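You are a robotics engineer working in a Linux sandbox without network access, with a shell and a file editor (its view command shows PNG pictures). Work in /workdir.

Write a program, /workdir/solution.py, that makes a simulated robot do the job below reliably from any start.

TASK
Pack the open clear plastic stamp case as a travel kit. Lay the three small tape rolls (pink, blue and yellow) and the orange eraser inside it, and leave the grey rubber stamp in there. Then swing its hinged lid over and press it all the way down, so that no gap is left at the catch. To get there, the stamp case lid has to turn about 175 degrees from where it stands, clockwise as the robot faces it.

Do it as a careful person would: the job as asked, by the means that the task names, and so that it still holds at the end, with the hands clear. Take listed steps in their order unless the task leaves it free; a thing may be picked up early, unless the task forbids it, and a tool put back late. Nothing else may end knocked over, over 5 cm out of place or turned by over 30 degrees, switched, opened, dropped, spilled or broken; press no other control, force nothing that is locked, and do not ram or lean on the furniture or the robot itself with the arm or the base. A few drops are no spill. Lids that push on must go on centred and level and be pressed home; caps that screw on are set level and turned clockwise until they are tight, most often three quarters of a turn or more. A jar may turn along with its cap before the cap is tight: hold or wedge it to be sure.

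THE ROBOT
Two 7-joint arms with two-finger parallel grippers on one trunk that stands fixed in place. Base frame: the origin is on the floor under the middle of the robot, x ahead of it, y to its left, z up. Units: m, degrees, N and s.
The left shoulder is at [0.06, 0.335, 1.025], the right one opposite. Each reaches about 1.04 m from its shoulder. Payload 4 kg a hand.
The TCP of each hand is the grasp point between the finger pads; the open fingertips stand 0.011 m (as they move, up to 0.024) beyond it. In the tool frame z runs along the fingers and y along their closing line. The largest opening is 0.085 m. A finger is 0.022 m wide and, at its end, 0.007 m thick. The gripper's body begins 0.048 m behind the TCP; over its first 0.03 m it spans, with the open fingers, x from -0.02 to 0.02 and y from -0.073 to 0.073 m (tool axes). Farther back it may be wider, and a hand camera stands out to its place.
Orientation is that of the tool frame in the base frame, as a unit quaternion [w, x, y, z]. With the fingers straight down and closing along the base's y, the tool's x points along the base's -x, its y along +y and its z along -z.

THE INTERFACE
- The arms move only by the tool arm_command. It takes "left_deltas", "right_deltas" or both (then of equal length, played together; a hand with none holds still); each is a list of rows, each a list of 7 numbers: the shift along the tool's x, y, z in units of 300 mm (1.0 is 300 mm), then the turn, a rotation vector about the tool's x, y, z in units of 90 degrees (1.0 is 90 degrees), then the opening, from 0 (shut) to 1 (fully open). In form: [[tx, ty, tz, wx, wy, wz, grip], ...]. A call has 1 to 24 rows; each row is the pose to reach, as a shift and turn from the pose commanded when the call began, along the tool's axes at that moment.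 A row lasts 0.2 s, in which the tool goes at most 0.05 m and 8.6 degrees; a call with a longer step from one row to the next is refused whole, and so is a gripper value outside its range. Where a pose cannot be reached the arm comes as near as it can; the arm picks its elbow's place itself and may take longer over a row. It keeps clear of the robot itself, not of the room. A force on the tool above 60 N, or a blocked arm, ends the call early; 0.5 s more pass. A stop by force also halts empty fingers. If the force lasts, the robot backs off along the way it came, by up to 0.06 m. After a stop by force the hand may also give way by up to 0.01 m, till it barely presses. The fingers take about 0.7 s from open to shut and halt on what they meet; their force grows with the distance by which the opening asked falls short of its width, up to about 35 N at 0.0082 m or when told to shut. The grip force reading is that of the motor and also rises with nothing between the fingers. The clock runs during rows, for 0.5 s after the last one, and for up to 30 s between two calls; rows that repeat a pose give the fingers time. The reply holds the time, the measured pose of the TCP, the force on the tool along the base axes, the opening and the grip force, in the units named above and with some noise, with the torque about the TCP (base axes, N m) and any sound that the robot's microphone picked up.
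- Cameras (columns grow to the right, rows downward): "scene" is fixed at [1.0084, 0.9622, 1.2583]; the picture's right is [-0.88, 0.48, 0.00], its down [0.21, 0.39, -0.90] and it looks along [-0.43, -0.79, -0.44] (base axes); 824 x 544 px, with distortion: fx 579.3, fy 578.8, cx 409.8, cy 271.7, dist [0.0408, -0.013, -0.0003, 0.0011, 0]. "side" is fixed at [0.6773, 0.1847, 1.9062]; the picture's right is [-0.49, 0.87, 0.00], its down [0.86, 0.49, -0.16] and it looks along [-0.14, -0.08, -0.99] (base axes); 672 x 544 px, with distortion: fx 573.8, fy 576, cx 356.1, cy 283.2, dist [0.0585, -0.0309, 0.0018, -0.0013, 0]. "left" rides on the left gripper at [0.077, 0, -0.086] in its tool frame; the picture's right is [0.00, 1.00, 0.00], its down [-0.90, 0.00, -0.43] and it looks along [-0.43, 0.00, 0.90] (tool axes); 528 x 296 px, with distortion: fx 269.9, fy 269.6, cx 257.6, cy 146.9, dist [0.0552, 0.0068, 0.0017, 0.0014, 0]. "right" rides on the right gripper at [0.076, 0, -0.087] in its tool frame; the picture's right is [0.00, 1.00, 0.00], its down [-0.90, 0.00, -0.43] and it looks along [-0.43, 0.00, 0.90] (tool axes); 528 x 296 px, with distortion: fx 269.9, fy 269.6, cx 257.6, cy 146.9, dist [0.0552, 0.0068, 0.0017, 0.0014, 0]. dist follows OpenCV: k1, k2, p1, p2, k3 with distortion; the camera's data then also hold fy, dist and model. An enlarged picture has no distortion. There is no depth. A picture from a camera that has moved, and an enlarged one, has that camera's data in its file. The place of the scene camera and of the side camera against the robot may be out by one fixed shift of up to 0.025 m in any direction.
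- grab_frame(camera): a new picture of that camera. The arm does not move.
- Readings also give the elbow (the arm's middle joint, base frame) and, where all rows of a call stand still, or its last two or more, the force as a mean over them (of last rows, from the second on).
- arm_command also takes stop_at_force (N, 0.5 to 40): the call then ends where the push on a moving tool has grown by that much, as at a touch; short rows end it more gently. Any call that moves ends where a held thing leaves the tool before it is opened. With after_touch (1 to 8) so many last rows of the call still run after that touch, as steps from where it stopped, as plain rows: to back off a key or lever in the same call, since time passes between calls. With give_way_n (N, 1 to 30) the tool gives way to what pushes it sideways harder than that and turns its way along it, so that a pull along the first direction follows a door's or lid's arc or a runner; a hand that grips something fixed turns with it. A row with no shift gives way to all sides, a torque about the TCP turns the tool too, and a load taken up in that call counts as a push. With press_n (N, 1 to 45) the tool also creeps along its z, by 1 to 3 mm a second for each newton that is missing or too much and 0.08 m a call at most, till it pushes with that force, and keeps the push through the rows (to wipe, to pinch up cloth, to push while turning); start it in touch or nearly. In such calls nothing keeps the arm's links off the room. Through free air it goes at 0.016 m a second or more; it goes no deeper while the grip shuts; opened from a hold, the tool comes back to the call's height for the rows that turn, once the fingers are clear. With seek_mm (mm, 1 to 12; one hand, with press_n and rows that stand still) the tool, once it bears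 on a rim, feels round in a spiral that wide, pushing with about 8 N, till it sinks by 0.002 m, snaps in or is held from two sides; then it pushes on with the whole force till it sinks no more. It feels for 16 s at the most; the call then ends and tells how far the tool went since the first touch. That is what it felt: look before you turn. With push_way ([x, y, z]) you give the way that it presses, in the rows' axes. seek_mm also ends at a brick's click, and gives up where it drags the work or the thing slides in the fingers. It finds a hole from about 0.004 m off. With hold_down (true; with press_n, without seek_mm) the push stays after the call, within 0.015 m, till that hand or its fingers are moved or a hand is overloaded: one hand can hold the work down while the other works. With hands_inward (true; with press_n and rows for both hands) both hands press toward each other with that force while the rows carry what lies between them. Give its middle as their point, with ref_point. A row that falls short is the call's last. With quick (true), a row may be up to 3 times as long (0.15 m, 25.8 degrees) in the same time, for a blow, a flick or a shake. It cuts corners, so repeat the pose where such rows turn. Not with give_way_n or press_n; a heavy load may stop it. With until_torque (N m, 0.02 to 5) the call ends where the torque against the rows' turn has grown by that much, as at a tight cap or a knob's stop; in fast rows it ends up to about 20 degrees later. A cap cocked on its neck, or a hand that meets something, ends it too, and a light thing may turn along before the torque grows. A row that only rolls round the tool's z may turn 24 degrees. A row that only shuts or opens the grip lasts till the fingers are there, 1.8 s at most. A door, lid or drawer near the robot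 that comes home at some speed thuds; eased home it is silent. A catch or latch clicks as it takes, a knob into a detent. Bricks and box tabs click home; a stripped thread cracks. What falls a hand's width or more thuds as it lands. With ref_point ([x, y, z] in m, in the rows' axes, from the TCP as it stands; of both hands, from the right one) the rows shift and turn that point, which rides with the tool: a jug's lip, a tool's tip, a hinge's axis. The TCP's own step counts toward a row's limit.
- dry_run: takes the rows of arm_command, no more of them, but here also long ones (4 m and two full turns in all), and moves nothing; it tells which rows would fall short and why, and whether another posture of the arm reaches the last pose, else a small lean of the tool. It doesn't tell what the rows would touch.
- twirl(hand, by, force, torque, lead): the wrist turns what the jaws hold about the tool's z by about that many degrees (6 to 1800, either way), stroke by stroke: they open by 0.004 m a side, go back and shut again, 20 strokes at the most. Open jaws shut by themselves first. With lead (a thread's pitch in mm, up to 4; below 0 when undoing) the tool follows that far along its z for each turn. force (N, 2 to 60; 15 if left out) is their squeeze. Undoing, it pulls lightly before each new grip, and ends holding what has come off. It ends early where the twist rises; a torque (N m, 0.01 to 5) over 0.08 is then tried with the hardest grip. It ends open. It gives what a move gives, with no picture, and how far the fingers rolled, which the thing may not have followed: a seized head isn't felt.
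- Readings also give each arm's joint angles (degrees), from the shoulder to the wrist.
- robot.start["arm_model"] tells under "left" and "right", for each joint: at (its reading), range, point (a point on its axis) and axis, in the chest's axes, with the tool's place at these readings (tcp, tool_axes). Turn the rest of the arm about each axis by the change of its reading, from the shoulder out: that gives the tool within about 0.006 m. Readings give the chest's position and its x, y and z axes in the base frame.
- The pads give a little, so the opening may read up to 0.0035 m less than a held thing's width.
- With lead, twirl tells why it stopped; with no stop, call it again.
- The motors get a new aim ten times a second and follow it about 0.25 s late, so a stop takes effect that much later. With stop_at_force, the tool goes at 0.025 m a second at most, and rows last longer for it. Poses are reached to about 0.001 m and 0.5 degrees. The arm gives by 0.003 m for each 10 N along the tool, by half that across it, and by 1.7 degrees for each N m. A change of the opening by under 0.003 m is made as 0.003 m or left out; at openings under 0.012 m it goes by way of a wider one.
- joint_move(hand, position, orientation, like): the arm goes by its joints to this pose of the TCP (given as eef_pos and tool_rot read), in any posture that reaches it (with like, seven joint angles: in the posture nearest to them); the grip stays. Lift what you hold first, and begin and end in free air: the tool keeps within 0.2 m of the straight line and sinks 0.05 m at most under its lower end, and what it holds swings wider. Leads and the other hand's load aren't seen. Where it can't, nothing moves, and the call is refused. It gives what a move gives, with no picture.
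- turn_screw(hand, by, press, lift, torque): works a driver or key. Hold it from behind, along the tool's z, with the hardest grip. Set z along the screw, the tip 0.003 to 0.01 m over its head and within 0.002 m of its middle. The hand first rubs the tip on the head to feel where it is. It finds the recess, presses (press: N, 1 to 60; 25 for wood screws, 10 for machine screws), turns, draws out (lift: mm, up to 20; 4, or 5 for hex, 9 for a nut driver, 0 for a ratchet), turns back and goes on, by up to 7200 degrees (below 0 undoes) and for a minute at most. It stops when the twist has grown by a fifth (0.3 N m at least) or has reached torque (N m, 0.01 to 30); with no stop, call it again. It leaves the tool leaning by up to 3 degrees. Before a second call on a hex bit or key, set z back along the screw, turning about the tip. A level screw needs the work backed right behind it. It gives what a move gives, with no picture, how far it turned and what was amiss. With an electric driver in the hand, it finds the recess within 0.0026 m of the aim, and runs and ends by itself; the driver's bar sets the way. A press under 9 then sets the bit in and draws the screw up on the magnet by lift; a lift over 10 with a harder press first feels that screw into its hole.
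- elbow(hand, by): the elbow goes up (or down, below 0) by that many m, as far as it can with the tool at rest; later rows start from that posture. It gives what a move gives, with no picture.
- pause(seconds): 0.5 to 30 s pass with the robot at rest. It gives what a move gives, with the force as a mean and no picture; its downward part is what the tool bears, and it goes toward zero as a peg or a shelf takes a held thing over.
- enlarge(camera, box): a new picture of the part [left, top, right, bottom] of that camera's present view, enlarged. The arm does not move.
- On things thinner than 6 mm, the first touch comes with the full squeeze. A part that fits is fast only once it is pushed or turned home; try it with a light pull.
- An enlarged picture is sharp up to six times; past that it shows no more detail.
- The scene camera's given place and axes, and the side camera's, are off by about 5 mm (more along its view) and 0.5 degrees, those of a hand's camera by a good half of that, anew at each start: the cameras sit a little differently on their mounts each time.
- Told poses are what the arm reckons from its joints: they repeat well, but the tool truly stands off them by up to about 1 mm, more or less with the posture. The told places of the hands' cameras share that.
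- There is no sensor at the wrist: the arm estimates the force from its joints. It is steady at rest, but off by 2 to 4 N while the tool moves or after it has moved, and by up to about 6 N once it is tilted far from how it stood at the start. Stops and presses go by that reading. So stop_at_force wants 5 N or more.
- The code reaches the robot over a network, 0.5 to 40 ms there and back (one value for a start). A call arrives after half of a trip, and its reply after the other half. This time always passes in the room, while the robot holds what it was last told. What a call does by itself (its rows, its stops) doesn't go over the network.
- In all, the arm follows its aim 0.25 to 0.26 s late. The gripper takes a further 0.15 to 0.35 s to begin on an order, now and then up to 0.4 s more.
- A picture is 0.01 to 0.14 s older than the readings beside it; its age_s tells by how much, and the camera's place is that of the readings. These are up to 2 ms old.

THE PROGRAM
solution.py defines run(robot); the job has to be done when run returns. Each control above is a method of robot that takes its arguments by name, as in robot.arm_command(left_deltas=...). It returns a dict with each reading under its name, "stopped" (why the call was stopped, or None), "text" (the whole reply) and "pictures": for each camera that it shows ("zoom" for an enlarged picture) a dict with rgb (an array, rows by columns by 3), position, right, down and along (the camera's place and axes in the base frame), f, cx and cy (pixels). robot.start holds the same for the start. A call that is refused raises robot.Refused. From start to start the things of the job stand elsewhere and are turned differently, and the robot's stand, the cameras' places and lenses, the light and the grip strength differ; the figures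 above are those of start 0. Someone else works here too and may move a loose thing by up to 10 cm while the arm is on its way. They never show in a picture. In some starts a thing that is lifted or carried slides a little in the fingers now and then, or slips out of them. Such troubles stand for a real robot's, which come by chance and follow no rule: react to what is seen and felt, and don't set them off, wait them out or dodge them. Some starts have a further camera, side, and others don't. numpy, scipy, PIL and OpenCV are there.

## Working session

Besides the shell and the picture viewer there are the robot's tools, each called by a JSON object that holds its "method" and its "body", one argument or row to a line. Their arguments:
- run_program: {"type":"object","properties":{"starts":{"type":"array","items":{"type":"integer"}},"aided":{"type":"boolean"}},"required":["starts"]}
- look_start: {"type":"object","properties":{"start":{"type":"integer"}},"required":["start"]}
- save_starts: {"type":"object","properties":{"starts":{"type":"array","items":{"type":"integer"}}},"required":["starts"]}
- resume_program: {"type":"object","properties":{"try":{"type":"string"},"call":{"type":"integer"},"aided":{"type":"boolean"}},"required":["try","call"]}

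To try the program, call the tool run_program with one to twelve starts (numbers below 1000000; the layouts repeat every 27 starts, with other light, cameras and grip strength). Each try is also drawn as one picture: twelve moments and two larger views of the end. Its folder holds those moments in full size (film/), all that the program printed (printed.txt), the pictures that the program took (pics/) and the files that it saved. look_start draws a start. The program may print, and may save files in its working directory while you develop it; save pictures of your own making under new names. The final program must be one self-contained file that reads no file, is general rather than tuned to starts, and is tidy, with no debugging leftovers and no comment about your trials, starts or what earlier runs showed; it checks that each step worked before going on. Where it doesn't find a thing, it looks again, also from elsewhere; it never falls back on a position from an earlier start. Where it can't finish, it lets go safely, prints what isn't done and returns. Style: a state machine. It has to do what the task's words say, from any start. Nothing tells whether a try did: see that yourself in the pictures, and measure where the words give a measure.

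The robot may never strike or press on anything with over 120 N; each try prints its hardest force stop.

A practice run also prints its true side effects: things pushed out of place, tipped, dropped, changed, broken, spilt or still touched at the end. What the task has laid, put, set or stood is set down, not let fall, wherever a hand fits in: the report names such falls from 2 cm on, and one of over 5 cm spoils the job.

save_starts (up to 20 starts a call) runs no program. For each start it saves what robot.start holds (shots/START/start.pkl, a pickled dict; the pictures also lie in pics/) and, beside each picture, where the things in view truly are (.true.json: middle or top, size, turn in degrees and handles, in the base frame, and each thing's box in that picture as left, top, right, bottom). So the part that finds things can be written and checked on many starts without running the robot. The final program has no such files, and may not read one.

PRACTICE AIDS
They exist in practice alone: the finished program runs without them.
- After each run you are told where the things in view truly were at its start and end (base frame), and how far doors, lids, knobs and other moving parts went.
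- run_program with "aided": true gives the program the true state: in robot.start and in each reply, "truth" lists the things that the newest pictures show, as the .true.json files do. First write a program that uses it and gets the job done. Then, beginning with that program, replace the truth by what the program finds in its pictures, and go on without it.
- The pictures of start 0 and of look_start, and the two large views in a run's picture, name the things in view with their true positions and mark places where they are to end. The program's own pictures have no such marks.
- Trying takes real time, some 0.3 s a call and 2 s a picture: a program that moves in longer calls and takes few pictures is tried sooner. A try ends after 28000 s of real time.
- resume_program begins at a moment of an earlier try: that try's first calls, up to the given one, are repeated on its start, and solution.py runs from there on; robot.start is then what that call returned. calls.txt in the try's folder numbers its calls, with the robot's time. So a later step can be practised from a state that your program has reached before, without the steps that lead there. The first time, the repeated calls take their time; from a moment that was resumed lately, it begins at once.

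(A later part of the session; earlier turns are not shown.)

```bash
cd /workdir; cat > summ.py <<'E'
import pickle, json, glob, os, sys, numpy as np
for s in sorted(int(x) for x in os.listdir('shots')):
    d=pickle.load(open(f'shots/{s}/start.pkl','rb'))
    th={}
    for f in glob.glob(f'shots/{s}/pics/*.true.json'):
        for t in json.load(open(f))['things']:
            th[(t['name'],tuple(t.get('centre',t.get('top'))))]=t
    print('==',s,list(d['pictures']), 'chest',d['chest position'],'L',d['left_eef_pos'],'R',d['right_eef_pos'], 'scene',d['pictures']['scene']['position'], d['pictures']['scene']['rgb'].shape,d['pictures']['left']['rgb'].shape, d['pictures']['left']['f'])
    for k,t in sorted(th.items()):
        print('    ',{a:b for a,b in t.items() if a not in('box','moves','shut_open','tilt')})
E
python3 summ.py | head -150
```

```text
== 0 ['scene', 'right', 'left', 'side'] chest [-0.0, -0.0001, 1.0249] L [0.3754, 0.2654, 1.1667] R [0.4519, -0.0842, 1.1215] scene [1.0084 0.9622 1.2583] (544, 824, 3) (296, 528, 3) 269.9
     {'name': 'eraser', 'centre': [0.697, 0.588, 0.766], 'size': [0.062, 0.022, 0.012], 'yaw': 81.0, 'foot_top_z': [0.76, 0.772]}
     {'name': 'stamp case', 'top': [0.733, 0.198, 0.766], 'size': [0.179, 0.194], 'yaw': -101.0}
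     {'name': 'stamp case lid', 'centre': [0.769, 0.38, 0.791], 'handles': [[0.788, 0.472, 0.801]], 'axis': [-0.98, 0.2, -0.02], 'pivot': [0.751, 0.289, 0.783], 'now': 175.0}
     {'name': 'washi tape roll', 'centre': [0.591, -0.216, 0.767], 'size': [0.045, 0.043, 0.015], 'yaw': 157.0, 'foot_top_z': [0.76, 0.775]}
     {'name': 'washi tape roll', 'centre': [0.644, 0.427, 0.767], 'size': [0.045, 0.043, 0.015], 'yaw': -82.0, 'foot_top_z': [0.76, 0.775]}
     {'name': 'washi tape roll', 'centre': [0.688, 0.002, 0.767], 'size': [0.045, 0.043, 0.015], 'yaw': 48.0, 'foot_top_z': [0.76, 0.775]}
== 1 ['scene', 'right', 'left', 'side'] chest [-0.0001, 0.0002, 1.0247] L [0.4341, 0.149, 1.1332] R [0.3121, -0.5695, 1.0793] scene [1.5146 0.3022 1.3569] (544, 824, 3) (296, 528, 3) 269.9
     {'name': 'eraser', 'centre': [0.618, 0.235, 0.766], 'size': [0.062, 0.022, 0.012], 'yaw': -91.0, 'foot_top_z': [0.76, 0.772]}
     {'name': 'stamp case', 'top': [0.706, 0.003, 0.764], 'size': [0.179, 0.194], 'yaw': -162.0}
     {'name': 'stamp case lid', 'centre': [0.883, 0.059, 0.789], 'handles': [[0.973, 0.087, 0.799]], 'axis': [-0.3, 0.95, 0.0], 'pivot': [0.794, 0.031, 0.781], 'now': 175.0}
     {'name': 'washi tape roll', 'centre': [0.626, 0.399, 0.767], 'size': [0.045, 0.043, 0.015], 'yaw': -33.0, 'foot_top_z': [0.76, 0.775]}
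     {'name': 'washi tape roll', 'centre': [0.726, -0.239, 0.767], 'size': [0.045, 0.043, 0.015], 'yaw': 120.0, 'foot_top_z': [0.76, 0.775]}
     {'name': 'washi tape roll', 'centre': [0.76, -0.441, 0.767], 'size': [0.045, 0.043, 0.015], 'yaw': -15.0, 'foot_top_z': [0.76, 0.775]}
== 2 ['scene', 'right', 'left', 'side'] chest [0.0001, 0.0, 1.0249] L [0.3311, 0.1785, 1.1922] R [0.3556, -0.1224, 1.1718] scene [0.6592 0.886  1.105 ] (544, 824, 3) (296, 528, 3) 269.9
     {'name': 'eraser', 'centre': [0.588, 0.298, 0.766], 'size': [0.062, 0.022, 0.012], 'yaw': -157.0, 'foot_top_z': [0.76, 0.772]}
     {'name': 'stamp case', 'top': [0.668, 0.096, 0.764], 'size': [0.179, 0.194], 'yaw': -176.0}
     {'name': 'stamp case lid', 'centre': [0.853, 0.11, 0.789], 'handles': [[0.947, 0.117, 0.799]], 'axis': [-0.07, 1.0, 0.0], 'pivot': [0.76, 0.103, 0.781], 'now': 175.0}
     {'name': 'washi tape roll', 'centre': [0.68, 0.391, 0.767], 'size': [0.045, 0.043, 0.015], 'yaw': 0.0, 'foot_top_z': [0.76, 0.775]}
     {'name': 'washi tape roll', 'centre': [0.691, -0.288, 0.767], 'size': [0.045, 0.043, 0.015], 'yaw': 41.0, 'foot_top_z': [0.76, 0.775]}
     {'name': 'washi tape roll', 'centre': [0.707, -0.139, 0.767], 'size': [0.045, 0.043, 0.015], 'yaw': 177.0, 'foot_top_z': [0.76, 0.775]}
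== 3 ['scene', 'right', 'left', 'side'] chest [0.0, -0.0, 1.0247] L [0.3736, 0.2683, 1.1992] R [0.4367, -0.1422, 1.1302] scene [ 1.3834 -0.4358  1.2378] (544, 824, 3) (296, 528, 3) 269.9
     {'name': 'eraser', 'centre': [0.778, 0.458, 0.766], 'size': [0.062, 0.022, 0.012], 'yaw': 15.0, 'foot_top_z': [0.76, 0.772]}
     {'name': 'stamp case', 'top': [0.699, 0.139, 0.764], 'size': [0.179, 0.194], 'yaw': 7.0}
     {'name': 'stamp case lid', 'centre': [0.515, 0.117, 0.789], 'handles': [[0.421, 0.106, 0.799]], 'axis': [0.12, -0.99, 0.0], 'pivot': [0.607, 0.128, 0.781], 'now': 175.0}
     {'name': 'washi tape roll', 'centre': [0.649, 0.447, 0.767], 'size': [0.045, 0.043, 0.015], 'yaw': 91.0, 'foot_top_z': [0.76, 0.775]}
     {'name': 'washi tape roll', 'centre': [0.663, -0.155, 0.767], 'size': [0.045, 0.043, 0.015], 'yaw': -114.0, 'foot_top_z': [0.76, 0.775]}
     {'name': 'washi tape roll', 'centre': [0.706, -0.408, 0.767], 'size': [0.045, 0.043, 0.015], 'yaw': 42.0, 'foot_top_z': [0.76, 0.775]}
== 4 ['scene', 'right', 'left', 'side'] chest [-0.0001, -0.0001, 1.0248] L [0.4272, 0.1703, 1.1157] R [0.4219, -0.1829, 1.1279] scene [1.0877 0.5611 1.2654] (544, 824, 3) (296, 528, 3) 269.9
     {'name': 'cling stamp', 'centre': [0.616, 0.105, 0.766], 'size': [0.072, 0.041, 0.003], 'yaw': -171.0, 'foot_top_z': [0.764, 0.768]}
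     {'name': 'eraser', 'centre': [0.453, 0.329, 0.766], 'size': [0.062, 0.022, 0.012], 'yaw': 115.0, 'foot_top_z': [0.76, 0.772]}
     {'name': 'pebble picture offcut', 'centre': [0.7, 0.215, 0.764], 'corners': [[0.721, 0.219, 0.764], [0.682, 0.227, 0.764], [0.679, 0.211, 0.764], [0.718, 0.203, 0.763]], 'top_z': 0.764, 'own_corners': [[0.682, 0.227, 0.764], [0.679, 0.211, 0.764], [0.718, 0.203, 0.763], [0.721, 0.219, 0.764]], 'lies_open': 1.0}
     {'name': 'stamp case', 'top': [0.582, 0.026, 0.767], 'size': [0.179, 0.194], 'yaw': -173.0}
     {'name': 'stamp case', 'centre': [0.582, 0.026, 0.773], 'size': [0.185, 0.2, 0.02], 'yaw': -173.0, 'foot_top_z': [0.76, 0.785]}
     {'name': 'stamp case lid', 'centre': [0.766, 0.05, 0.792], 'handles': [[0.859, 0.062, 0.802]], 'axis': [-0.13, 0.99, -0.03], 'pivot': [0.674, 0.038, 0.784], 'now': 175.0}
     {'name': 'washi tape roll', 'centre': [0.483, -0.264, 0.767], 'size': [0.045, 0.043, 0.015], 'yaw': 154.0, 'foot_top_z': [0.76, 0.775]}
     {'name': 'washi tape roll', 'centre': [0.594, 0.174, 0.767], 'size': [0.045, 0.043, 0.015], 'yaw': -171.0, 'foot_top_z': [0.76, 0.775]}
     {'name': 'washi tape roll', 'centre': [0.61, -0.348, 0.767], 'size': [0.045, 0.043, 0.015], 'yaw': 60.0, 'foot_top_z': [0.76, 0.775]}
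== 5 ['scene', 'right', 'left', 'side'] chest [0.0001, 0.0, 1.0247] L [0.419, 0.1901, 1.1418] R [0.306, -0.5791, 1.1914] scene [ 1.2485 -0.8281  1.1451] (544, 824, 3) (296, 528, 3) 269.9
     {'name': 'eraser', 'centre': [0.735, 0.388, 0.766], 'size': [0.062, 0.022, 0.012], 'yaw': -40.0, 'foot_top_z': [0.76, 0.772]}
     {'name': 'stamp case', 'top': [0.698, -0.049, 0.764], 'size': [0.179, 0.194], 'yaw': 1.0}
     {'name': 'stamp case lid', 'centre': [0.513, -0.053, 0.789], 'handles': [[0.418, -0.054, 0.799]], 'axis': [0.02, -1.0, 0.0], 'pivot': [0.606, -0.051, 0.781], 'now': 175.0}
     {'name': 'washi tape roll', 'centre': [0.61, 0.334, 0.767], 'size': [0.045, 0.043, 0.015], 'yaw': 87.0, 'foot_top_z': [0.76, 0.775]}
     {'name': 'washi tape roll', 'centre': [0.666, -0.421, 0.767], 'size': [0.045, 0.043, 0.015], 'yaw': -158.0, 'foot_top_z': [0.76, 0.775]}
     {'name': 'washi tape roll', 'centre': [0.801, -0.229, 0.767], 'size': [0.045, 0.043, 0.015], 'yaw': -125.0, 'foot_top_z': [0.76, 0.775]}
== 6 ['scene', 'right', 'left', 'side'] chest [-0.0, 0.0001, 1.025] L [0.4391, 0.1361, 1.1044] R [0.2863, -0.5972, 1.1964] scene [1.4309 0.3308 1.2328] (544, 824, 3) (296, 528, 3) 269.9
     {'name': 'eraser', 'centre': [0.726, 0.157, 0.766], 'size': [0.062, 0.022, 0.012], 'yaw': -131.0, 'foot_top_z': [0.76, 0.772]}
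     {'name': 'stamp case', 'top': [0.704, -0.091, 0.764], 'size': [0.179, 0.194], 'yaw': 166.0}
     {'name': 'stamp case lid', 'centre': [0.884, -0.136, 0.789], 'handles': [[0.975, -0.158, 0.799]], 'axis': [0.24, 0.97, 0.0], 'pivot': [0.794, -0.113, 0.781], 'now': 175.0}
     {'name': 'washi tape roll', 'centre': [0.81, -0.33, 0.767], 'size': [0.045, 0.043, 0.015], 'yaw': -105.0, 'foot_top_z': [0.76, 0.775]}
     {'name': 'washi tape roll', 'centre': [0.834, -0.262, 0.767], 'size': [0.045, 0.043, 0.015], 'yaw': -21.0, 'foot_top_z': [0.76, 0.775]}
     {'name': 'washi tape roll', 'centre': [0.853, 0.175, 0.767], 'size': [0.045, 0.043, 0.015], 'yaw': 154.0, 'foot_top_z': [0.76, 0.775]}
== 7 ['scene', 'right', 'left', 'side'] chest [-0.0, 0.0001, 1.0248] L [0.3672, 0.0815, 1.1622] R [0.2623, -0.6161, 1.1493] scene [ 1.3971 -0.6848  1.1499] (544, 824, 3) (296, 528, 3) 269.9
     {'name': 'eraser', 'centre': [0.795, 0.079, 0.766], 'size': [0.062, 0.022, 0.012], 'yaw': -21.0, 'foot_top_z': [0.76, 0.772]}
     {'name': 'stamp case', 'top': [0.763, -0.118, 0.764], 'size': [0.179, 0.194], 'yaw': 91.0}
     {'name': 'stamp case lid', 'centre': [0.766, -0.304, 0.789], 'handles': [[0.768, -0.398, 0.799]], 'axis': [1.0, 0.02, 0.0], 'pivot': [0.765, -0.211, 0.781], 'now': 175.0}
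     {'name': 'washi tape roll', 'centre': [0.68, -0.468, 0.767], 'size': [0.045, 0.043, 0.015], 'yaw': 140.0, 'foot_top_z': [0.76, 0.775]}
     {'name': 'washi tape roll', 'centre': [0.71, 0.221, 0.767], 'size': [0.045, 0.043, 0.015], 'yaw': 27.0, 'foot_top_z': [0.76, 0.775]}
     {'name': 'washi tape roll', 'centre': [0.845, -0.499, 0.767], 'size': [0.045, 0.043, 0.015], 'yaw': 24.0, 'foot_top_z': [0.76, 0.775]}
== 8 ['scene', 'right', 'left', 'side'] chest [0.0, 0.0, 1.0248] L [0.4492, 0.3064, 1.1145] R [0.4475, -0.1057, 1.1051] scene [ 0.7175 -0.5888  1.2317] (544, 824, 3) (296, 528, 3) 269.9
     {'name': 'eraser', 'centre': [0.782, 0.536, 0.766], 'size': [0.062, 0.022, 0.012], 'yaw': 175.0, 'foot_top_z': [0.76, 0.772]}
     {'name': 'stamp case', 'top': [0.708, 0.141, 0.764], 'size': [0.179, 0.194], 'yaw': 168.0}
     {'name': 'stamp case lid', 'centre': [0.89, 0.103, 0.789], 'handles': [[0.982, 0.084, 0.799]], 'axis': [0.2, 0.98, 0.0], 'pivot': [0.799, 0.122, 0.781], 'now': 175.0}
     {'name': 'washi tape roll', 'centre': [0.668, 0.331, 0.767], 'size': [0.045, 0.043, 0.015], 'yaw': -118.0, 'foot_top_z': [0.76, 0.775]}
     {'name': 'washi tape roll', 'centre': [0.696, -0.152, 0.767], 'size': [0.045, 0.043, 0.015], 'yaw': -168.0, 'foot_top_z': [0.76, 0.775]}
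     {'name': 'washi tape roll', 'centre': [0.731, -0.058, 0.767], 'size': [0.045, 0.043, 0.015], 'yaw': 29.0, 'foot_top_z': [0.76, 0.775]}
== 9 ['scene', 'right', 'left', 'side'] chest [-0.0, -0.0001, 1.0247] L [0.3905, 0.3772, 1.1797] R [0.4896, -0.5329, 1.079] scene [ 0.174  -0.8519  1.1363] (544, 824, 3) (296, 528, 3) 269.9
     {'name': 'eraser', 'centre': [0.629, 0.621, 0.766], 'size': [0.062, 0.022, 0.012], 'yaw': -90.0, 'foot_top_z': [0.76, 0.772]}
     {'name': 'stamp case', 'top': [0.7, 0.216, 0.764], 'size': [0.179, 0.194], 'yaw': 159.0}
     {'name': 'stamp case lid', 'centre': [0.874, 0.151, 0.789], 'handles': [[0.962, 0.117, 0.799]], 'axis': [0.35, 0.94, 0.0], 'pivot': [0.787, 0.183, 0.781], 'now': 175.0}
     {'name': 'washi tape roll', 'centre': [0.693, 0.021, 0.767], 'size': [0.045, 0.043, 0.015], 'yaw': 141.0, 'foot_top_z': [0.76, 0.775]}
     {'name': 'washi tape roll', 'centre': [0.712, 0.509, 0.767], 'size': [0.045, 0.043, 0.015], 'yaw': 88.0, 'foot_top_z': [0.76, 0.775]}
     {'name': 'washi tape roll', 'centre': [0.799, -0.059, 0.767], 'size': [0.045, 0.043, 0.015], 'yaw': 43.0, 'foot_top_z': [0.76, 0.775]}
== 10 ['scene', 'right', 'left', 'side'] chest [0.0, -0.0, 1.025] L [0.4335, 0.1524, 1.1469] R [0.4167, -0.195, 1.1105] scene [ 0.8967 -0.8917  1.3141] (544, 824, 3) (296, 528, 3) 269.9
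     {'name': 'eraser', 'centre': [0.655, 0.163, 0.766], 'size': [0.062, 0.022, 0.012], 'yaw': 125.0, 'foot_top_z': [0.76, 0.772]}
     {'name': 'stamp case', 'top': [0.696, -0.048, 0.764], 'size': [0.179, 0.194], 'yaw': 69.0}
     {'name': 'stamp case lid', 'centre': [0.631, -0.222, 0.789], 'handles': [[0.597, -0.31, 0.799]], 'axis': [0.94, -0.35, 0.0], 'pivot': [0.663, -0.135, 0.781], 'now': 175.0}
     {'name': 'washi tape roll', 'centre': [0.612, -0.351, 0.767], 'size': [0.045, 0.043, 0.015], 'yaw': 55.0, 'foot_top_z': [0.76, 0.775]}
     {'name': 'washi tape roll', 'centre': [0.642, -0.529, 0.767], 'size': [0.045, 0.043, 0.015], 'yaw': -41.0, 'foot_top_z': [0.76, 0.775]}
     {'name': 'washi tape roll', 'centre': [0.669, 0.279, 0.767], 'size': [0.045, 0.043, 0.015], 'yaw': -109.0, 'foot_top_z': [0.76, 0.775]}
== 11 ['scene', 'right', 'left', 'side'] chest [0.0, 0.0, 1.0248] L [0.4241, 0.1794, 1.1279] R [0.3047, -0.5806, 1.1876] scene [0.8369 1.1113 1.335 ] (544, 824, 3) (296, 528, 3) 269.9
     {'name': 'eraser', 'centre': [0.786, 0.249, 0.766], 'size': [0.062, 0.022, 0.012], 'yaw': -178.0, 'foot_top_z': [0.76, 0.772]}
     {'name': 'stamp case', 'top': [0.718, -0.053, 0.766], 'size': [0.179, 0.194], 'yaw': -103.0}
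     {'name': 'stamp case lid', 'centre': [0.76, 0.128, 0.791], 'handles': [[0.782, 0.219, 0.801]], 'axis': [-0.97, 0.23, -0.02], 'pivot': [0.739, 0.037, 0.783], 'now': 175.0}
     {'name': 'washi tape roll', 'centre': [0.603, -0.41, 0.767], 'size': [0.045, 0.043, 0.015], 'yaw': 168.0, 'foot_top_z': [0.76, 0.775]}
     {'name': 'washi tape roll', 'centre': [0.66, 0.272, 0.767], 'size': [0.045, 0.043, 0.015], 'yaw': -45.0, 'foot_top_z': [0.76, 0.775]}
     {'name': 'washi tape roll', 'centre': [0.778, -0.334, 0.767], 'size': [0.045, 0.043, 0.015], 'yaw': -151.0, 'foot_top_z': [0.76, 0.775]}
== 12 ['scene', 'right', 'left', 'side'] chest [-0.0001, -0.0001, 1.0248] L [0.3854, 0.2504, 1.1823] R [0.3717, -0.0562, 1.1486] scene [1.2569 0.7322 1.1724] (544, 824, 3) (296, 528, 3) 269.9
     {'name': 'eraser', 'centre': [0.744, 0.456, 0.766], 'size': [0.062, 0.022, 0.012], 'yaw': 78.0, 'foot_top_z': [0.76, 0.772]}
     {'name': 'stamp case', 'top': [0.69, 0.132, 0.764], 'size': [0.179, 0.194], 'yaw': -12.0}
     {'name': 'stamp case lid', 'centre': [0.509, 0.169, 0.789], 'handles': [[0.416, 0.189, 0.799]], 'axis': [-0.2, -0.98, 0.0], 'pivot': [0.599, 0.151, 0.781], 'now': 175.0}
     {'name': 'washi tape roll', 'centre': [0.604, 0.531, 0.767], 'size': [0.045, 0.043, 0.015], 'yaw': -47.0, 'foot_top_z': [0.76, 0.775]}
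     {'name': 'washi tape roll', 'centre': [0.691, -0.277, 0.767], 'size': [0.045, 0.043, 0.015], 'yaw': -98.0, 'foot_top_z': [0.76, 0.775]}
     {'name': 'washi tape roll', 'centre': [0.77, -0.289, 0.767], 'size': [0.045, 0.043, 0.015], 'yaw': 9.0, 'foot_top_z': [0.76, 0.775]}
== 13 ['scene', 'right', 'left', 'side'] chest [0.0, 0.0002, 1.0249] L [0.3975, 0.231, 1.165] R [0.4386, -0.1379, 1.0793] scene [0.9008 1.3065 1.2944] (544, 824, 3) (296, 528, 3) 269.9
     {'name': 'cling stamp', 'centre': [0.655, 0.087, 0.765], 'size': [0.072, 0.041, 0.003], 'yaw': -46.0, 'foot_top_z': [0.764, 0.767]}
     {'name': 'eraser', 'centre': [0.693, 0.336, 0.766], 'size': [0.062, 0.022, 0.012], 'yaw': 20.0, 'foot_top_z': [0.76, 0.772]}
     {'name': 'stamp case', 'top': [0.737, 0.105, 0.764], 'size': [0.179, 0.194], 'yaw': -47.0}
     {'name': 'stamp case lid', 'centre': [0.612, 0.242, 0.789], 'handles': [[0.548, 0.311, 0.799]], 'axis': [-0.73, -0.68, 0.0], 'pivot': [0.675, 0.173, 0.781], 'now': 175.0}
     {'name': 'washi tape roll', 'centre': [0.697, 0.505, 0.767], 'size': [0.045, 0.043, 0.015], 'yaw': 32.0, 'foot_top_z': [0.76, 0.775]}
     {'name': 'washi tape roll', 'centre': [0.786, -0.318, 0.767], 'size': [0.045, 0.043, 0.015], 'yaw': 159.0, 'foot_top_z': [0.76, 0.775]}
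     {'name': 'washi tape roll', 'centre': [0.839, -0.113, 0.767], 'size': [0.045, 0.043, 0.015], 'yaw': -168.0, 'foot_top_z': [0.76, 0.775]}
== 14 ['scene', 'right', 'left', 'side'] chest [-0.0, 0.0, 1.0248] L [0.3905, 0.2428, 1.1425] R [0.3681, -0.0767, 1.1516] scene [0.9472 0.8117 1.311 ] (544, 824, 3) (296, 528, 3) 269.9
     {'name': 'eraser', 'centre': [0.586, 0.48, 0.766], 'size': [0.062, 0.022, 0.012], 'yaw': 31.0, 'foot_top_z': [0.76, 0.772]}
     {'name': 'stamp case', 'top': [0.682, 0.178, 0.764], 'size': [0.179, 0.194], 'yaw': 116.0}
     {'name': 'stamp case lid', 'centre': [0.764, 0.012, 0.789], 'handles': [[0.805, -0.073, 0.799]], 'axis': [0.9, 0.44, 0.0], 'pivot': [0.723, 0.095, 0.781], 'now': 175.0}
     {'name': 'washi tape roll', 'centre': [0.622, -0.329, 0.767], 'size': [0.045, 0.043, 0.015], 'yaw': 87.0, 'foot_top_z': [0.76, 0.775]}
     {'name': 'washi tape roll', 'centre': [0.63, -0.112, 0.767], 'size': [0.045, 0.043, 0.015], 'yaw': 92.0, 'foot_top_z': [0.76, 0.775]}
     {'name': 'washi tape roll', 'centre': [0.722, 0.401, 0.767], 'size': [0.045, 0.043, 0.015], 'yaw': -113.0, 'foot_top_z': [0.76, 0.775]}
== 15 ['scene', 'right', 'left', 'side'] chest [-0.0001, -0.0001, 1.0248] L [0.3694, 0.0708, 1.1803] R [0.2743, -0.6069, 1.1913] scene [1.4907 0.0565 1.3942] (544, 824, 3) (296, 528, 3) 269.9
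     {'name': 'eraser', 'centre': [0.579, 0.037, 0.766], 'size': [0.062, 0.022, 0.012], 'yaw': 115.0, 'foot_top_z': [0.76, 0.772]}
     {'name': 'stamp case', 'top': [0.728, -0.108, 0.766], 'size': [0.179, 0.194], 'yaw': 13.0}
     {'name': 'stamp case lid', 'centre': [0.547, -0.151, 0.787], 'handles': [[0.455, -0.172, 0.796]], 'axis': [0.23, -0.97, 0.0], 'pivot': [0.637, -0.129, 0.781], 'now': 175.0}
     {'name': 'washi tape roll', 'centre': [0.683, 0.359, 0.767], 'size': [0.045, 0.043, 0.015], 'yaw': 138.0, 'foot_top_z': [0.76, 0.775]}
     {'name': 'washi tape roll', 'centre': [0.749, -0.452, 0.767], 'size': [0.045, 0.043, 0.015], 'yaw': -73.0, 'foot_top_z': [0.76, 0.775]}
     {'name': 'washi tape roll', 'centre': [0.8, -0.345, 0.767], 'size': [0.045, 0.043, 0.015], 'yaw': 27.0, 'foot_top_z': [0.76, 0.775]}
== 16 ['scene', 'right', 'left', 'side'] chest [-0.0001, 0.0, 1.025] L [0.3664, 0.0849, 1.1425] R [0.2794, -0.5974, 1.1383] scene [1.2597 0.6026 1.0939] (544, 824, 3) (296, 528, 3) 269.9
     {'name': 'eraser', 'centre': [0.746, 0.376, 0.766], 'size': [0.062, 0.022, 0.012], 'yaw': -166.0, 'foot_top_z': [0.76, 0.772]}
     {'name': 'stamp case', 'top': [0.714, -0.125, 0.764], 'size': [0.179, 0.194], 'yaw': 0.0}
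     {'name': 'stamp case lid', 'centre': [0.529, -0.124, 0.789], 'handles': [[0.434, -0.124, 0.799]], 'axis': [0.0, -1.0, 0.0], 'pivot': [0.622, -0.125, 0.781], 'now': 175.0}
     {'name': 'washi tape roll', 'centre': [0.628, -0.316, 0.767], 'size': [0.045, 0.043, 0.015], 'yaw': 97.0, 'foot_top_z': [0.76, 0.775]}
     {'name': 'washi tape roll', 'centre': [0.711, -0.364, 0.767], 'size': [0.045, 0.043, 0.015], 'yaw': -155.0, 'foot_top_z': [0.76, 0.775]}
     {'name': 'washi tape roll', 'centre': [0.725, 0.287, 0.767], 'size': [0.045, 0.043, 0.015], 'yaw': -75.0, 'foot_top_z': [0.76, 0.775]}
== 17 ['scene', 'right', 'left', 'side'] chest [-0.0, -0.0002, 1.0247] L [0.4596, -0.0206, 1.1784] R [0.3684, -0.4922, 1.159] scene [ 1.0914 -0.9117  1.1562] (544, 824, 3) (296, 528, 3) 269.9
     {'name': 'eraser', 'centre': [0.724, -0.219, 0.766], 'size': [0.062, 0.022, 0.012], 'yaw': 45.0, 'foot_top_z': [0.76, 0.772]}
     {'name': 'stamp case', 'top': [0.495, -0.356, 0.764], 'size': [0.179, 0.194], 'yaw': 142.0}
     {'name': 'stamp case', 'centre': [0.495, -0.356, 0.77], 'size': [0.185, 0.2, 0.02], 'yaw': 142.0, 'foot_top_z': [0.76, 0.78]}
     {'name': 'stamp case lid', 'centre': [0.642, -0.47, 0.789], 'handles': [[0.716, -0.528, 0.799]], 'axis': [0.61, 0.79, 0.0], 'pivot': [0.568, -0.413, 0.781], 'now': 175.0}
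     {'name': 'washi tape roll', 'centre': [0.11, -0.663, 0.767], 'size': [0.045, 0.043, 0.015], 'yaw': 28.0, 'foot_top_z': [0.76, 0.775]}
     {'name': 'washi tape roll', 'centre': [0.206, -0.646, 0.767], 'size': [0.045, 0.043, 0.015], 'yaw': 172.0, 'foot_top_z': [0.76, 0.775]}
     {'name': 'washi tape roll', 'centre': [0.58, -0.189, 0.767], 'size': [0.045, 0.043, 0.015], 'yaw': -14.0, 'foot_top_z': [0.76, 0.775]}
== 18 ['scene', 'right', 'left', 'side'] chest [-0.0, -0.0, 1.0247] L [0.344, 0.1523, 1.1935] R [0.4131, -0.2026, 1.1347] scene [0.9885 0.757  1.2346] (544, 824, 3) (296, 528, 3) 269.9
     {'name': 'cling stamp', 'centre': [0.581, -0.034, 0.765], 'size': [0.072, 0.041, 0.003], 'yaw': -99.0, 'foot_top_z': [0.764, 0.767]}
     {'name': 'eraser', 'centre': [0.787, 0.36, 0.766], 'size': [0.062, 0.022, 0.012], 'yaw': -134.0, 'foot_top_z': [0.76, 0.772]}
     {'name': 'stamp case', 'top': [0.646, -0.09, 0.764], 'size': [0.179, 0.194], 'yaw': -100.0}
     {'name': 'stamp case lid', 'centre': [0.678, 0.093, 0.789], 'handles': [[0.694, 0.185, 0.799]], 'axis': [-0.99, 0.17, 0.0], 'pivot': [0.662, 0.001, 0.781], 'now': 175.0}
     {'name': 'washi tape roll', 'centre': [0.59, 0.268, 0.767], 'size': [0.045, 0.043, 0.015], 'yaw': -147.0, 'foot_top_z': [0.76, 0.775]}
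     {'name': 'washi tape roll', 'centre': [0.601, -0.374, 0.767], 'size': [0.045, 0.043, 0.015], 'yaw': 129.0, 'foot_top_z': [0.76, 0.775]}
     {'name': 'washi tape roll', 'centre': [0.715, -0.325, 0.767], 'size': [0.045, 0.043, 0.015], 'yaw': 46.0, 'foot_top_z': [0.76, 0.775]}
== 19 ['scene', 'right', 'left', 'side'] chest [-0.0001, -0.0001, 1.0247] L [0.4448, 0.313, 1.1349] R [0.3647, -0.0919, 1.1475] scene [0.0039 0.8234 1.2051] (544, 824, 3) (296, 528, 3) 269.9
     {'name': 'eraser', 'centre': [0.596, 0.57, 0.766], 'size': [0.062, 0.022, 0.012], 'yaw': 65.0, 'foot_top_z': [0.76, 0.772]}
     {'name': 'stamp case', 'top': [0.628, 0.137, 0.764], 'size': [0.179, 0.194], 'yaw': 129.0}
     {'name': 'stamp case', 'centre': [0.628, 0.137, 0.77], 'size': [0.185, 0.2, 0.02], 'yaw': 129.0, 'foot_top_z': [0.76, 0.78]}
     {'name': 'stamp case lid', 'centre': [0.746, -0.006, 0.789], 'handles': [[0.805, -0.079, 0.799]], 'axis': [0.77, 0.63, 0.0], 'pivot': [0.687, 0.065, 0.781], 'now': 175.0}
     {'name': 'washi tape roll', 'centre': [0.593, 0.471, 0.767], 'size': [0.045, 0.043, 0.015], 'yaw': 124.0, 'foot_top_z': [0.76, 0.775]}
     {'name': 'washi tape roll', 'centre': [0.594, -0.049, 0.767], 'size': [0.045, 0.043, 0.015], 'yaw': 28.0, 'foot_top_z': [0.76, 0.775]}
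     {'name': 'washi tape roll', 'centre': [0.609, -0.224, 0.767], 'size': [0.045, 0.043, 0.015], 'yaw': -50.0, 'foot_top_z': [0.76, 0.775]}
== 20 ['scene', 'right', 'left', 'side'] chest [-0.0002, 0.0001, 1.0248] L [0.4543, 0.0702, 1.1222] R [0.4329, -0.4537, 1.1396] scene [ 1.1999 -0.7937  1.287 ] (544, 824, 3) (296, 528, 3) 269.9
     {'name': 'eraser', 'centre': [0.748, 0.076, 0.767], 'size': [0.062, 0.022, 0.012], 'yaw': 10.0, 'foot_top_z': [0.76, 0.775]}
     {'name': 'stamp case', 'top': [0.629, -0.258, 0.764], 'size': [0.179, 0.194], 'yaw': -123.0}Traceback (most recent call last):
  File "/workdir/summ.py", line 10, in <module>
    print('    ',{a:b for a,b in t.items() if a not in('box','moves','shut_open','tilt')})
    ~~~~~^^^^^^^^^^^^^^^^^^^^^^^^^^^^^^^^^^^^^^^^^^^^^^^^^^^^^^^^^^^^^^^^^^^^^^^^^^^^^^^^^
BrokenPipeError: [Errno 32] Broken pipe
```

```bash
cd /workdir; cat > summ.py <<'E'
import pickle, json, glob, os, sys, numpy as np
for s in sorted(int(x) for x in os.listdir('shots')):
    d=pickle.load(open(f'shots/{s}/start.pkl','rb'))
    th={}
    for f in glob.glob(f'shots/{s}/pics/*.true.json'):
        for t in json.load(open(f))['things']:
            th[(t['name'],tuple(t.get('centre',t.get('top'))))]=t
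    o=f"{s} n{len(d['pictures'])} "
    for k,t in sorted(th.items()):
        if t['name']=='stamp case' and 'top' in t: o+=f" CASE {t['top']} {t['yaw']}"
        elif t['name']=='stamp case lid': o+=f" H{t['handles'][0]}"
        elif t['name']=='stamp case': pass
        else: o+=f" {t['name'][:5]}{t['centre'][:2]}"+(str(t['centre'][2]) if abs(t['centre'][2]-.7665)>.002 else '')
    print(o)
E
python3 summ.py | sed -n '18,40p'
python3 - <<'E'
import cv2,numpy as np
ims=[cv2.imread(f'/workdir/shots/{s}/pics/000_side.png') for s in range(6)]
cv2.imwrite('/workdir/pics/m_side.png',np.vstack([np.hstack(ims[:3]),np.hstack(ims[3:])]))
ims=[cv2.imread(f'/workdir/shots/{s}/pics/000_scene.png') for s in [1,2,3,4]]
cv2.imwrite('/workdir/pics/m_scene.png',np.vstack([np.hstack(ims[:2]),np.hstack(ims[2:])]))
E
```

```text
17 n4  erase[0.724, -0.219] CASE [0.495, -0.356, 0.764] 142.0 H[0.716, -0.528, 0.799] washi[0.11, -0.663] washi[0.206, -0.646] washi[0.58, -0.189]
18 n4  cling[0.581, -0.034] erase[0.787, 0.36] CASE [0.646, -0.09, 0.764] -100.0 H[0.694, 0.185, 0.799] washi[0.59, 0.268] washi[0.601, -0.374] washi[0.715, -0.325]
19 n4  erase[0.596, 0.57] CASE [0.628, 0.137, 0.764] 129.0 H[0.805, -0.079, 0.799] washi[0.593, 0.471] washi[0.594, -0.049] washi[0.609, -0.224]
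20 n4  erase[0.748, 0.076] CASE [0.629, -0.258, 0.764] -123.0 H[0.781, -0.023, 0.799] washi[0.594, -0.517] washi[0.661, 0.178] washi[0.746, -0.596]
21 n4  erase[0.703, 0.557] CASE [0.676, 0.169, 0.764] 80.0 H[0.626, -0.106, 0.799] washi[0.633, -0.215] washi[0.636, 0.475] washi[0.789, -0.236]
22 n4  cling[0.601, -0.12] erase[0.762, 0.377] CASE [0.685, -0.136, 0.764] -70.0 H[0.588, 0.126, 0.799] washi[0.62, 0.18] washi[0.714, -0.335] washi[0.772, -0.437]
23 n4  erase[0.638, 0.445] CASE [0.69, 0.087, 0.766] -17.0 H[0.422, 0.17, 0.796] washi[0.66, -0.279] washi[0.724, 0.352] washi[0.736, -0.223]
24 n4  erase[0.822, 0.214] CASE [0.776, 0.013, 0.766] -55.0 H[0.615, 0.243, 0.795] washi[0.642, -0.227] washi[0.658, 0.347] washi[0.724, -0.423]
25 n4  erase[0.703, 0.607] CASE [0.725, 0.237, 0.766] -69.0 H[0.625, 0.499, 0.794] washi[0.612, 0.48] washi[0.62, -0.092] washi[0.746, -0.114]
26 n4  erase[0.789, 0.213] CASE [0.764, 0.028, 0.766] -142.0 H[0.985, 0.199, 0.801] washi[0.789, -0.239] washi[0.824, 0.29] washi[0.832, -0.403]
27 n4  erase[0.697, 0.588] CASE [0.733, 0.198, 0.766] -101.0 H[0.788, 0.472, 0.801] washi[0.591, -0.216] washi[0.644, 0.427] washi[0.688, 0.002]
28 n4  erase[0.618, 0.235] CASE [0.706, 0.003, 0.764] -162.0 H[0.973, 0.087, 0.799] washi[0.626, 0.399] washi[0.726, -0.239] washi[0.76, -0.441]
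29 n4  erase[0.588, 0.298] CASE [0.668, 0.096, 0.764] -176.0 H[0.947, 0.117, 0.799] washi[0.68, 0.391] washi[0.691, -0.288] washi[0.707, -0.139]
30 n4  erase[0.778, 0.458] CASE [0.699, 0.139, 0.764] 7.0 H[0.421, 0.106, 0.799] washi[0.649, 0.447] washi[0.663, -0.155] washi[0.706, -0.408]
31 n4  cling[0.616, 0.105] erase[0.453, 0.329] pebbl[0.7, 0.215]0.764 CASE [0.582, 0.026, 0.767] -173.0 H[0.859, 0.062, 0.802] washi[0.483, -0.264] washi[0.594, 0.174] washi[0.61, -0.348]
32 n4  cling[0.656, -0.123] erase[0.735, 0.388] CASE [0.698, -0.049, 0.764] 1.0 H[0.418, -0.054, 0.799] washi[0.61, 0.334] washi[0.666, -0.421] washi[0.801, -0.229]
33 n4  erase[0.726, 0.157] CASE [0.704, -0.091, 0.764] 166.0 H[0.975, -0.158, 0.799] washi[0.81, -0.33] washi[0.834, -0.262] washi[0.853, 0.175]
34 n4  erase[0.795, 0.079] CASE [0.763, -0.118, 0.764] 91.0 H[0.768, -0.398, 0.799] washi[0.68, -0.468] washi[0.71, 0.221] washi[0.845, -0.499]
35 n4  erase[0.782, 0.536] CASE [0.708, 0.141, 0.764] 168.0 H[0.982, 0.084, 0.799] washi[0.668, 0.331] washi[0.696, -0.152] washi[0.731, -0.058]
36 n4  erase[0.629, 0.621] CASE [0.7, 0.216, 0.764] 159.0 H[0.962, 0.118, 0.799] washi[0.693, 0.021] washi[0.712, 0.509] washi[0.799, -0.059]
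37 n4  erase[0.655, 0.163] CASE [0.696, -0.048, 0.764] 69.0 H[0.597, -0.31, 0.799] washi[0.612, -0.351] washi[0.642, -0.529] washi[0.669, 0.279]
38 n4  cling[0.656, 0.006] erase[0.786, 0.249] CASE [0.718, -0.053, 0.766] -103.0 H[0.782, 0.219, 0.801] washi[0.603, -0.41] washi[0.66, 0.272] washi[0.778, -0.334]
39 n4  erase[0.744, 0.456] CASE [0.69, 0.132, 0.764] -12.0 H[0.416, 0.189, 0.799] washi[0.604, 0.531] washi[0.691, -0.277] washi[0.77, -0.289]
```

View /workdir/pics/m_side.png

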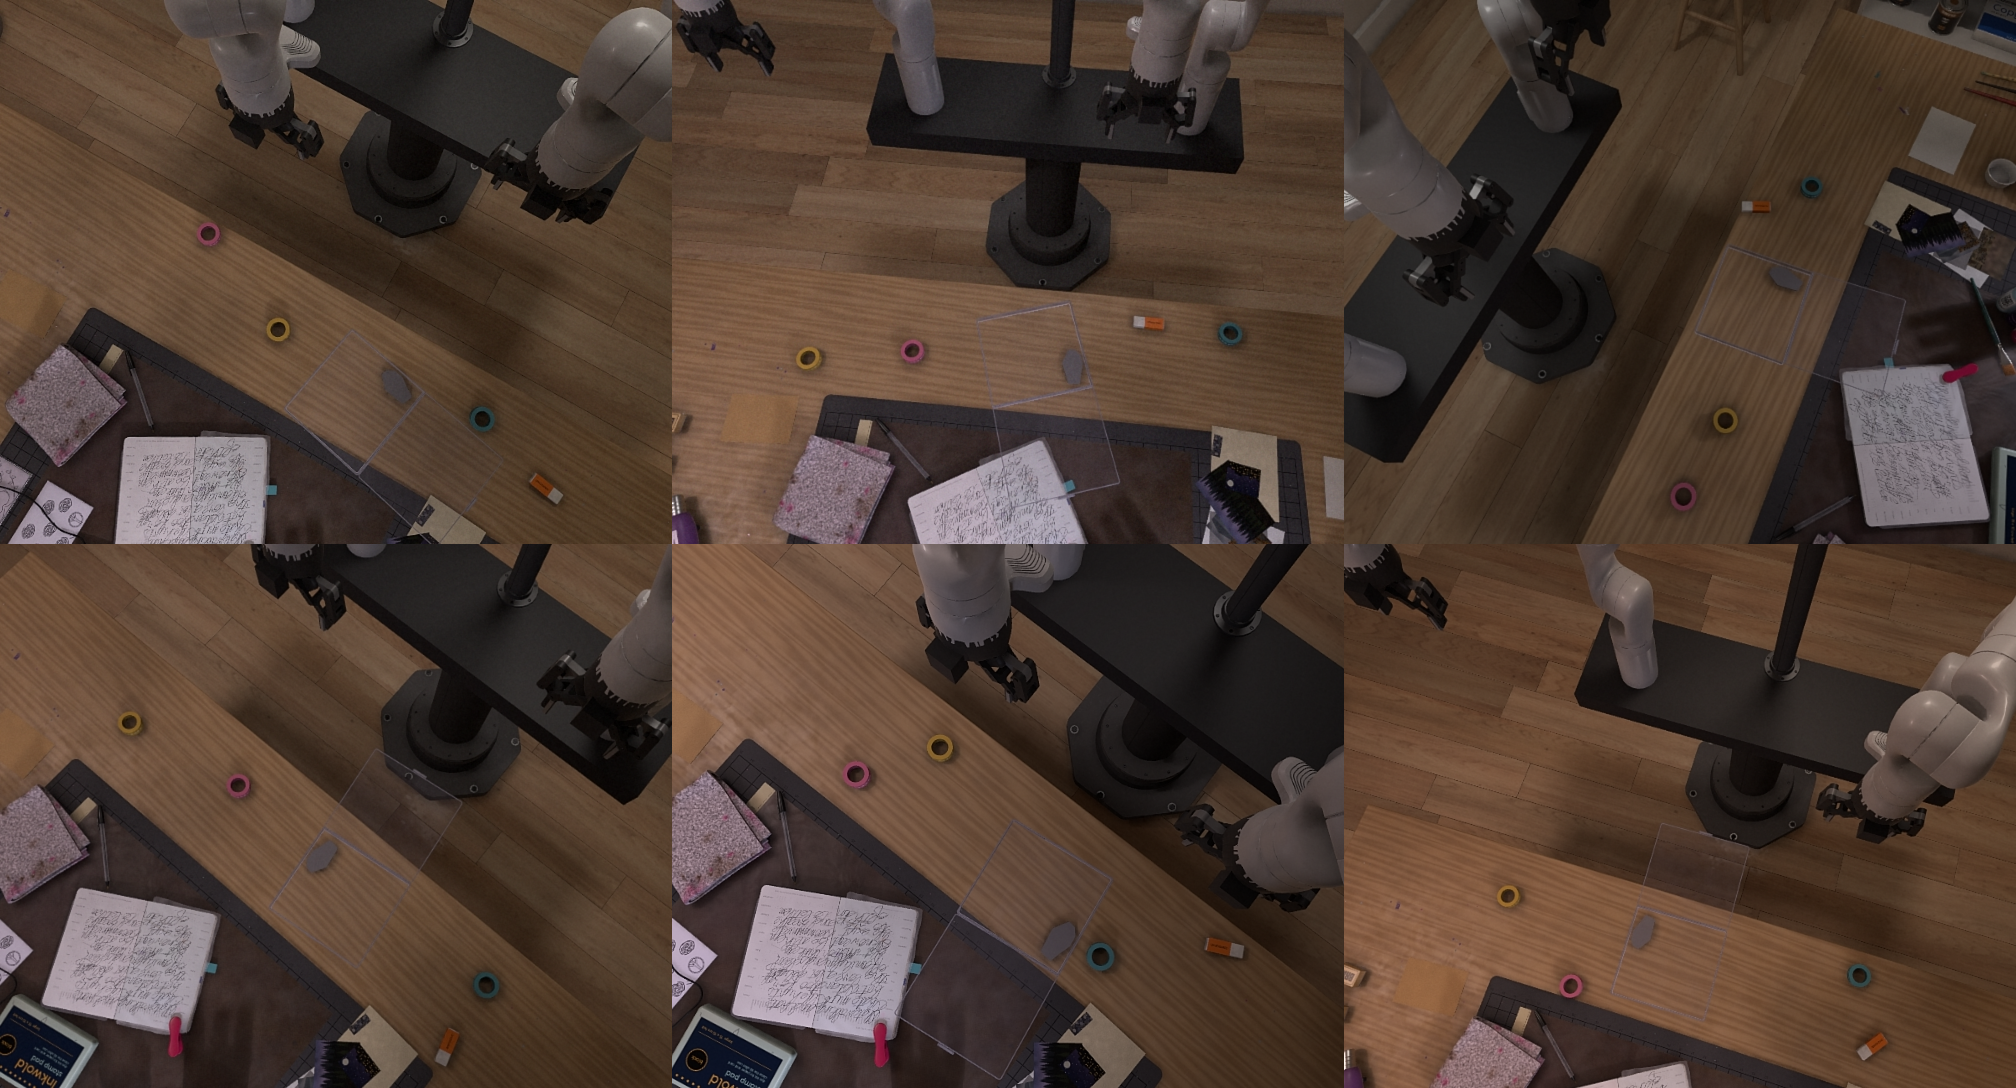

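View /workdir/pics/m_scene.png

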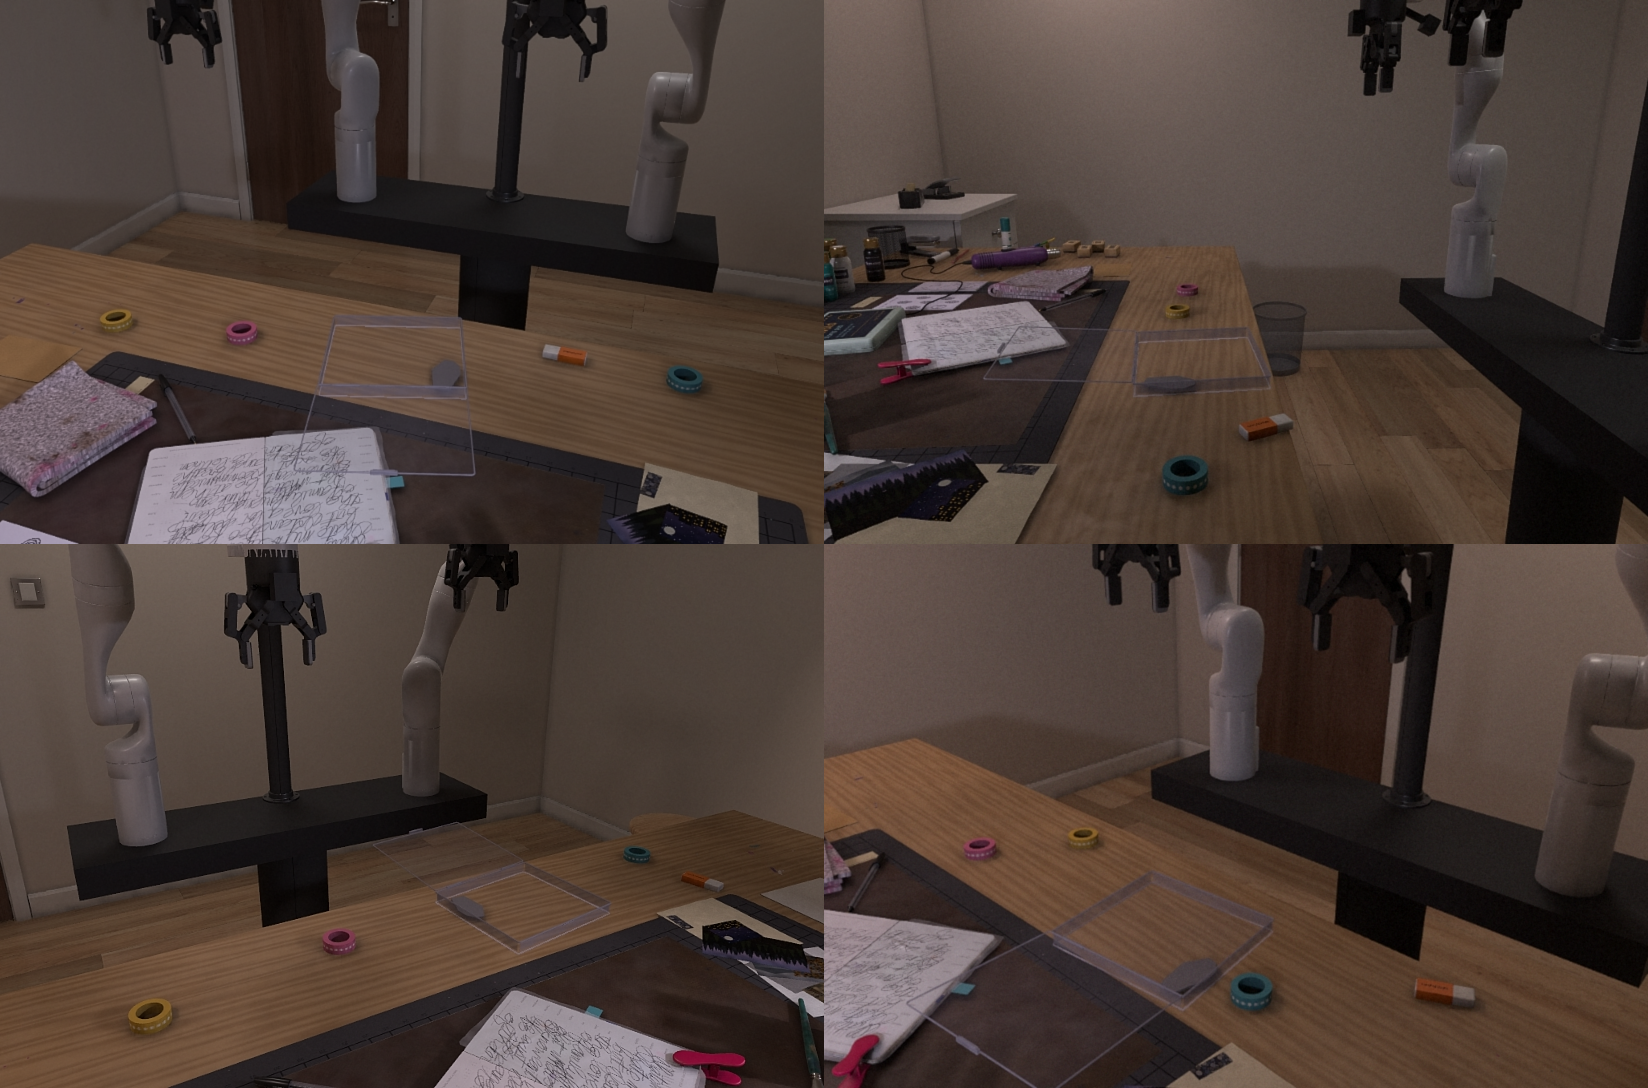

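```bash
mkdir -p /workdir/dev; cd /workdir; cat > dev/base0.py <<'E'
import time, pickle
import numpy as np, cv2
from scipy.spatial.transform import Rotation as Rot

def quat_to_R(q): return Rot.from_quat([q[1],q[2],q[3],q[0]]).as_matrix()
def R_to_quat(R):
    q=Rot.from_matrix(R).as_quat(); return [float(q[3]),float(q[0]),float(q[1]),float(q[2])]
def unit(v): v=np.asarray(v,float); return v/np.linalg.norm(v)
def frame(z,x):
    z=unit(z); x=np.asarray(x,float); x=unit(x-z*(x@z)); return np.column_stack([x,np.cross(z,x),z])
class Arm:
    def __init__(s,robot,hand):
        s.robot=robot; s.hand=hand; s.sync(robot.start); s.grip=1.0
    def sync(s,r):
        s.p=np.array(r[s.hand+'_eef_pos']); s.R=quat_to_R(r[s.hand+'_tool_rot'])
    def rows(s,poses,g):
        return [[*map(float,s.R.T@(p-s.p)/0.3),*map(float,Rot.from_matrix(s.R.T@R).as_rotvec()/(np.pi/2)),float(g)] for p,R in poses]
    def line(s,p0,R0,p,R,step=0.04,ang=7):
        rv=Rot.from_matrix(R0.T@R).as_rotvec()
        n=int(max(1,np.ceil(np.linalg.norm(p-p0)/step),np.ceil(np.degrees(np.linalg.norm(rv))/ang)))
        return [(p0+(p-p0)*t,R0@Rot.from_rotvec(rv*t).as_matrix()) for t in np.arange(1,n+1)/n]
    def play(s,poses,g=None,**kw):
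        g=s.grip if g is None else g
        for i in range(0,len(poses),24):
            ch=poses[i:i+24]
            t=time.time()
            r=s.robot.arm_command(**{s.hand+'_deltas':s.rows(ch,g)},**kw)
            s.p,s.R=ch[-1]; s.grip=g
            print('cmd',s.hand,np.round(s.p,4),'->',r[s.hand+'_eef_pos'],r[s.hand+'_force'],r[s.hand+'_joint angles'],r['stopped'],list(r['pictures']),round(time.time()-t,2))
            if r['stopped']: s.sync(r); break
        return r
    def go(s,p,R=None,g=None,step=0.04,**kw):
        return s.play(s.line(s.p,s.R,np.array(p,float),s.R if R is None else R,step),g,**kw)
    def jm(s,p,R,like=None):
        kw={} if like is None else {'like':list(map(float,like))}
        r=s.robot.joint_move(hand=s.hand,position=list(map(float,p)),orientation=R_to_quat(R),**kw)
        print(r['text']); s.sync(r); return r
def proj(pic,P):
    d=np.asarray(P,float)-pic['position']; z=d@pic['along']
    return np.array([pic['cx']+pic['f']*(d@pic['right'])/z,pic['cy']+pic['f']*(d@pic['down'])/z]).T
E
cat dev/base0.py > solution.py; cat >> solution.py <<'E'
def run(robot):
    print([a for a in dir(robot) if not a.startswith('_')])
    print(robot.start['truth'])
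    L=Arm(robot,'left')
    r=robot.enlarge(camera='scene',box=[250,270,490,440]); print(r['text']); print({k:(v if k!='rgb' else v.shape) for k,v in r['pictures']['zoom'].items()})
    r=robot.enlarge(camera='scene',box=[350,390,420,435])
    r=robot.enlarge(camera='side',box=[270,320,530,544]); print({k:(v if k!='rgb' else v.shape) for k,v in r['pictures']['zoom'].items()})
    t=np.radians(25)
    R=frame([np.sin(t),0,-np.cos(t)],[1,0,0])
    L.jm([0.68,0.29,1.05],R,[0,40,0,80,0,50,0])
    r=robot.grab_frame(camera='left'); print(r['text'])
    r=robot.enlarge(camera='left',box=[0,0,528,296]); print({k:(v if k!='rgb' else v.shape) for k,v in r['pictures']['zoom'].items()})
    r=L.go([0.70,0.22,0.92]); print(r['text'])
    r=robot.grab_frame(camera='left')
    r=robot.enlarge(camera='left',box=[0,0,528,296])
    r=L.go([0.72,0.42,0.92])
    r=robot.grab_frame(camera='left')
    r=robot.dry_run(left_deltas=[[0,0,0.2,0,0,0,1],[1,0,0,0,0,0,1],[2,0,0,0,0,0,1]]); print(r)
    r=robot.dry_run(left_deltas=[[0,0,0.1,0,0,0,1]]); print(r)
E
```

```text
(no output)
```

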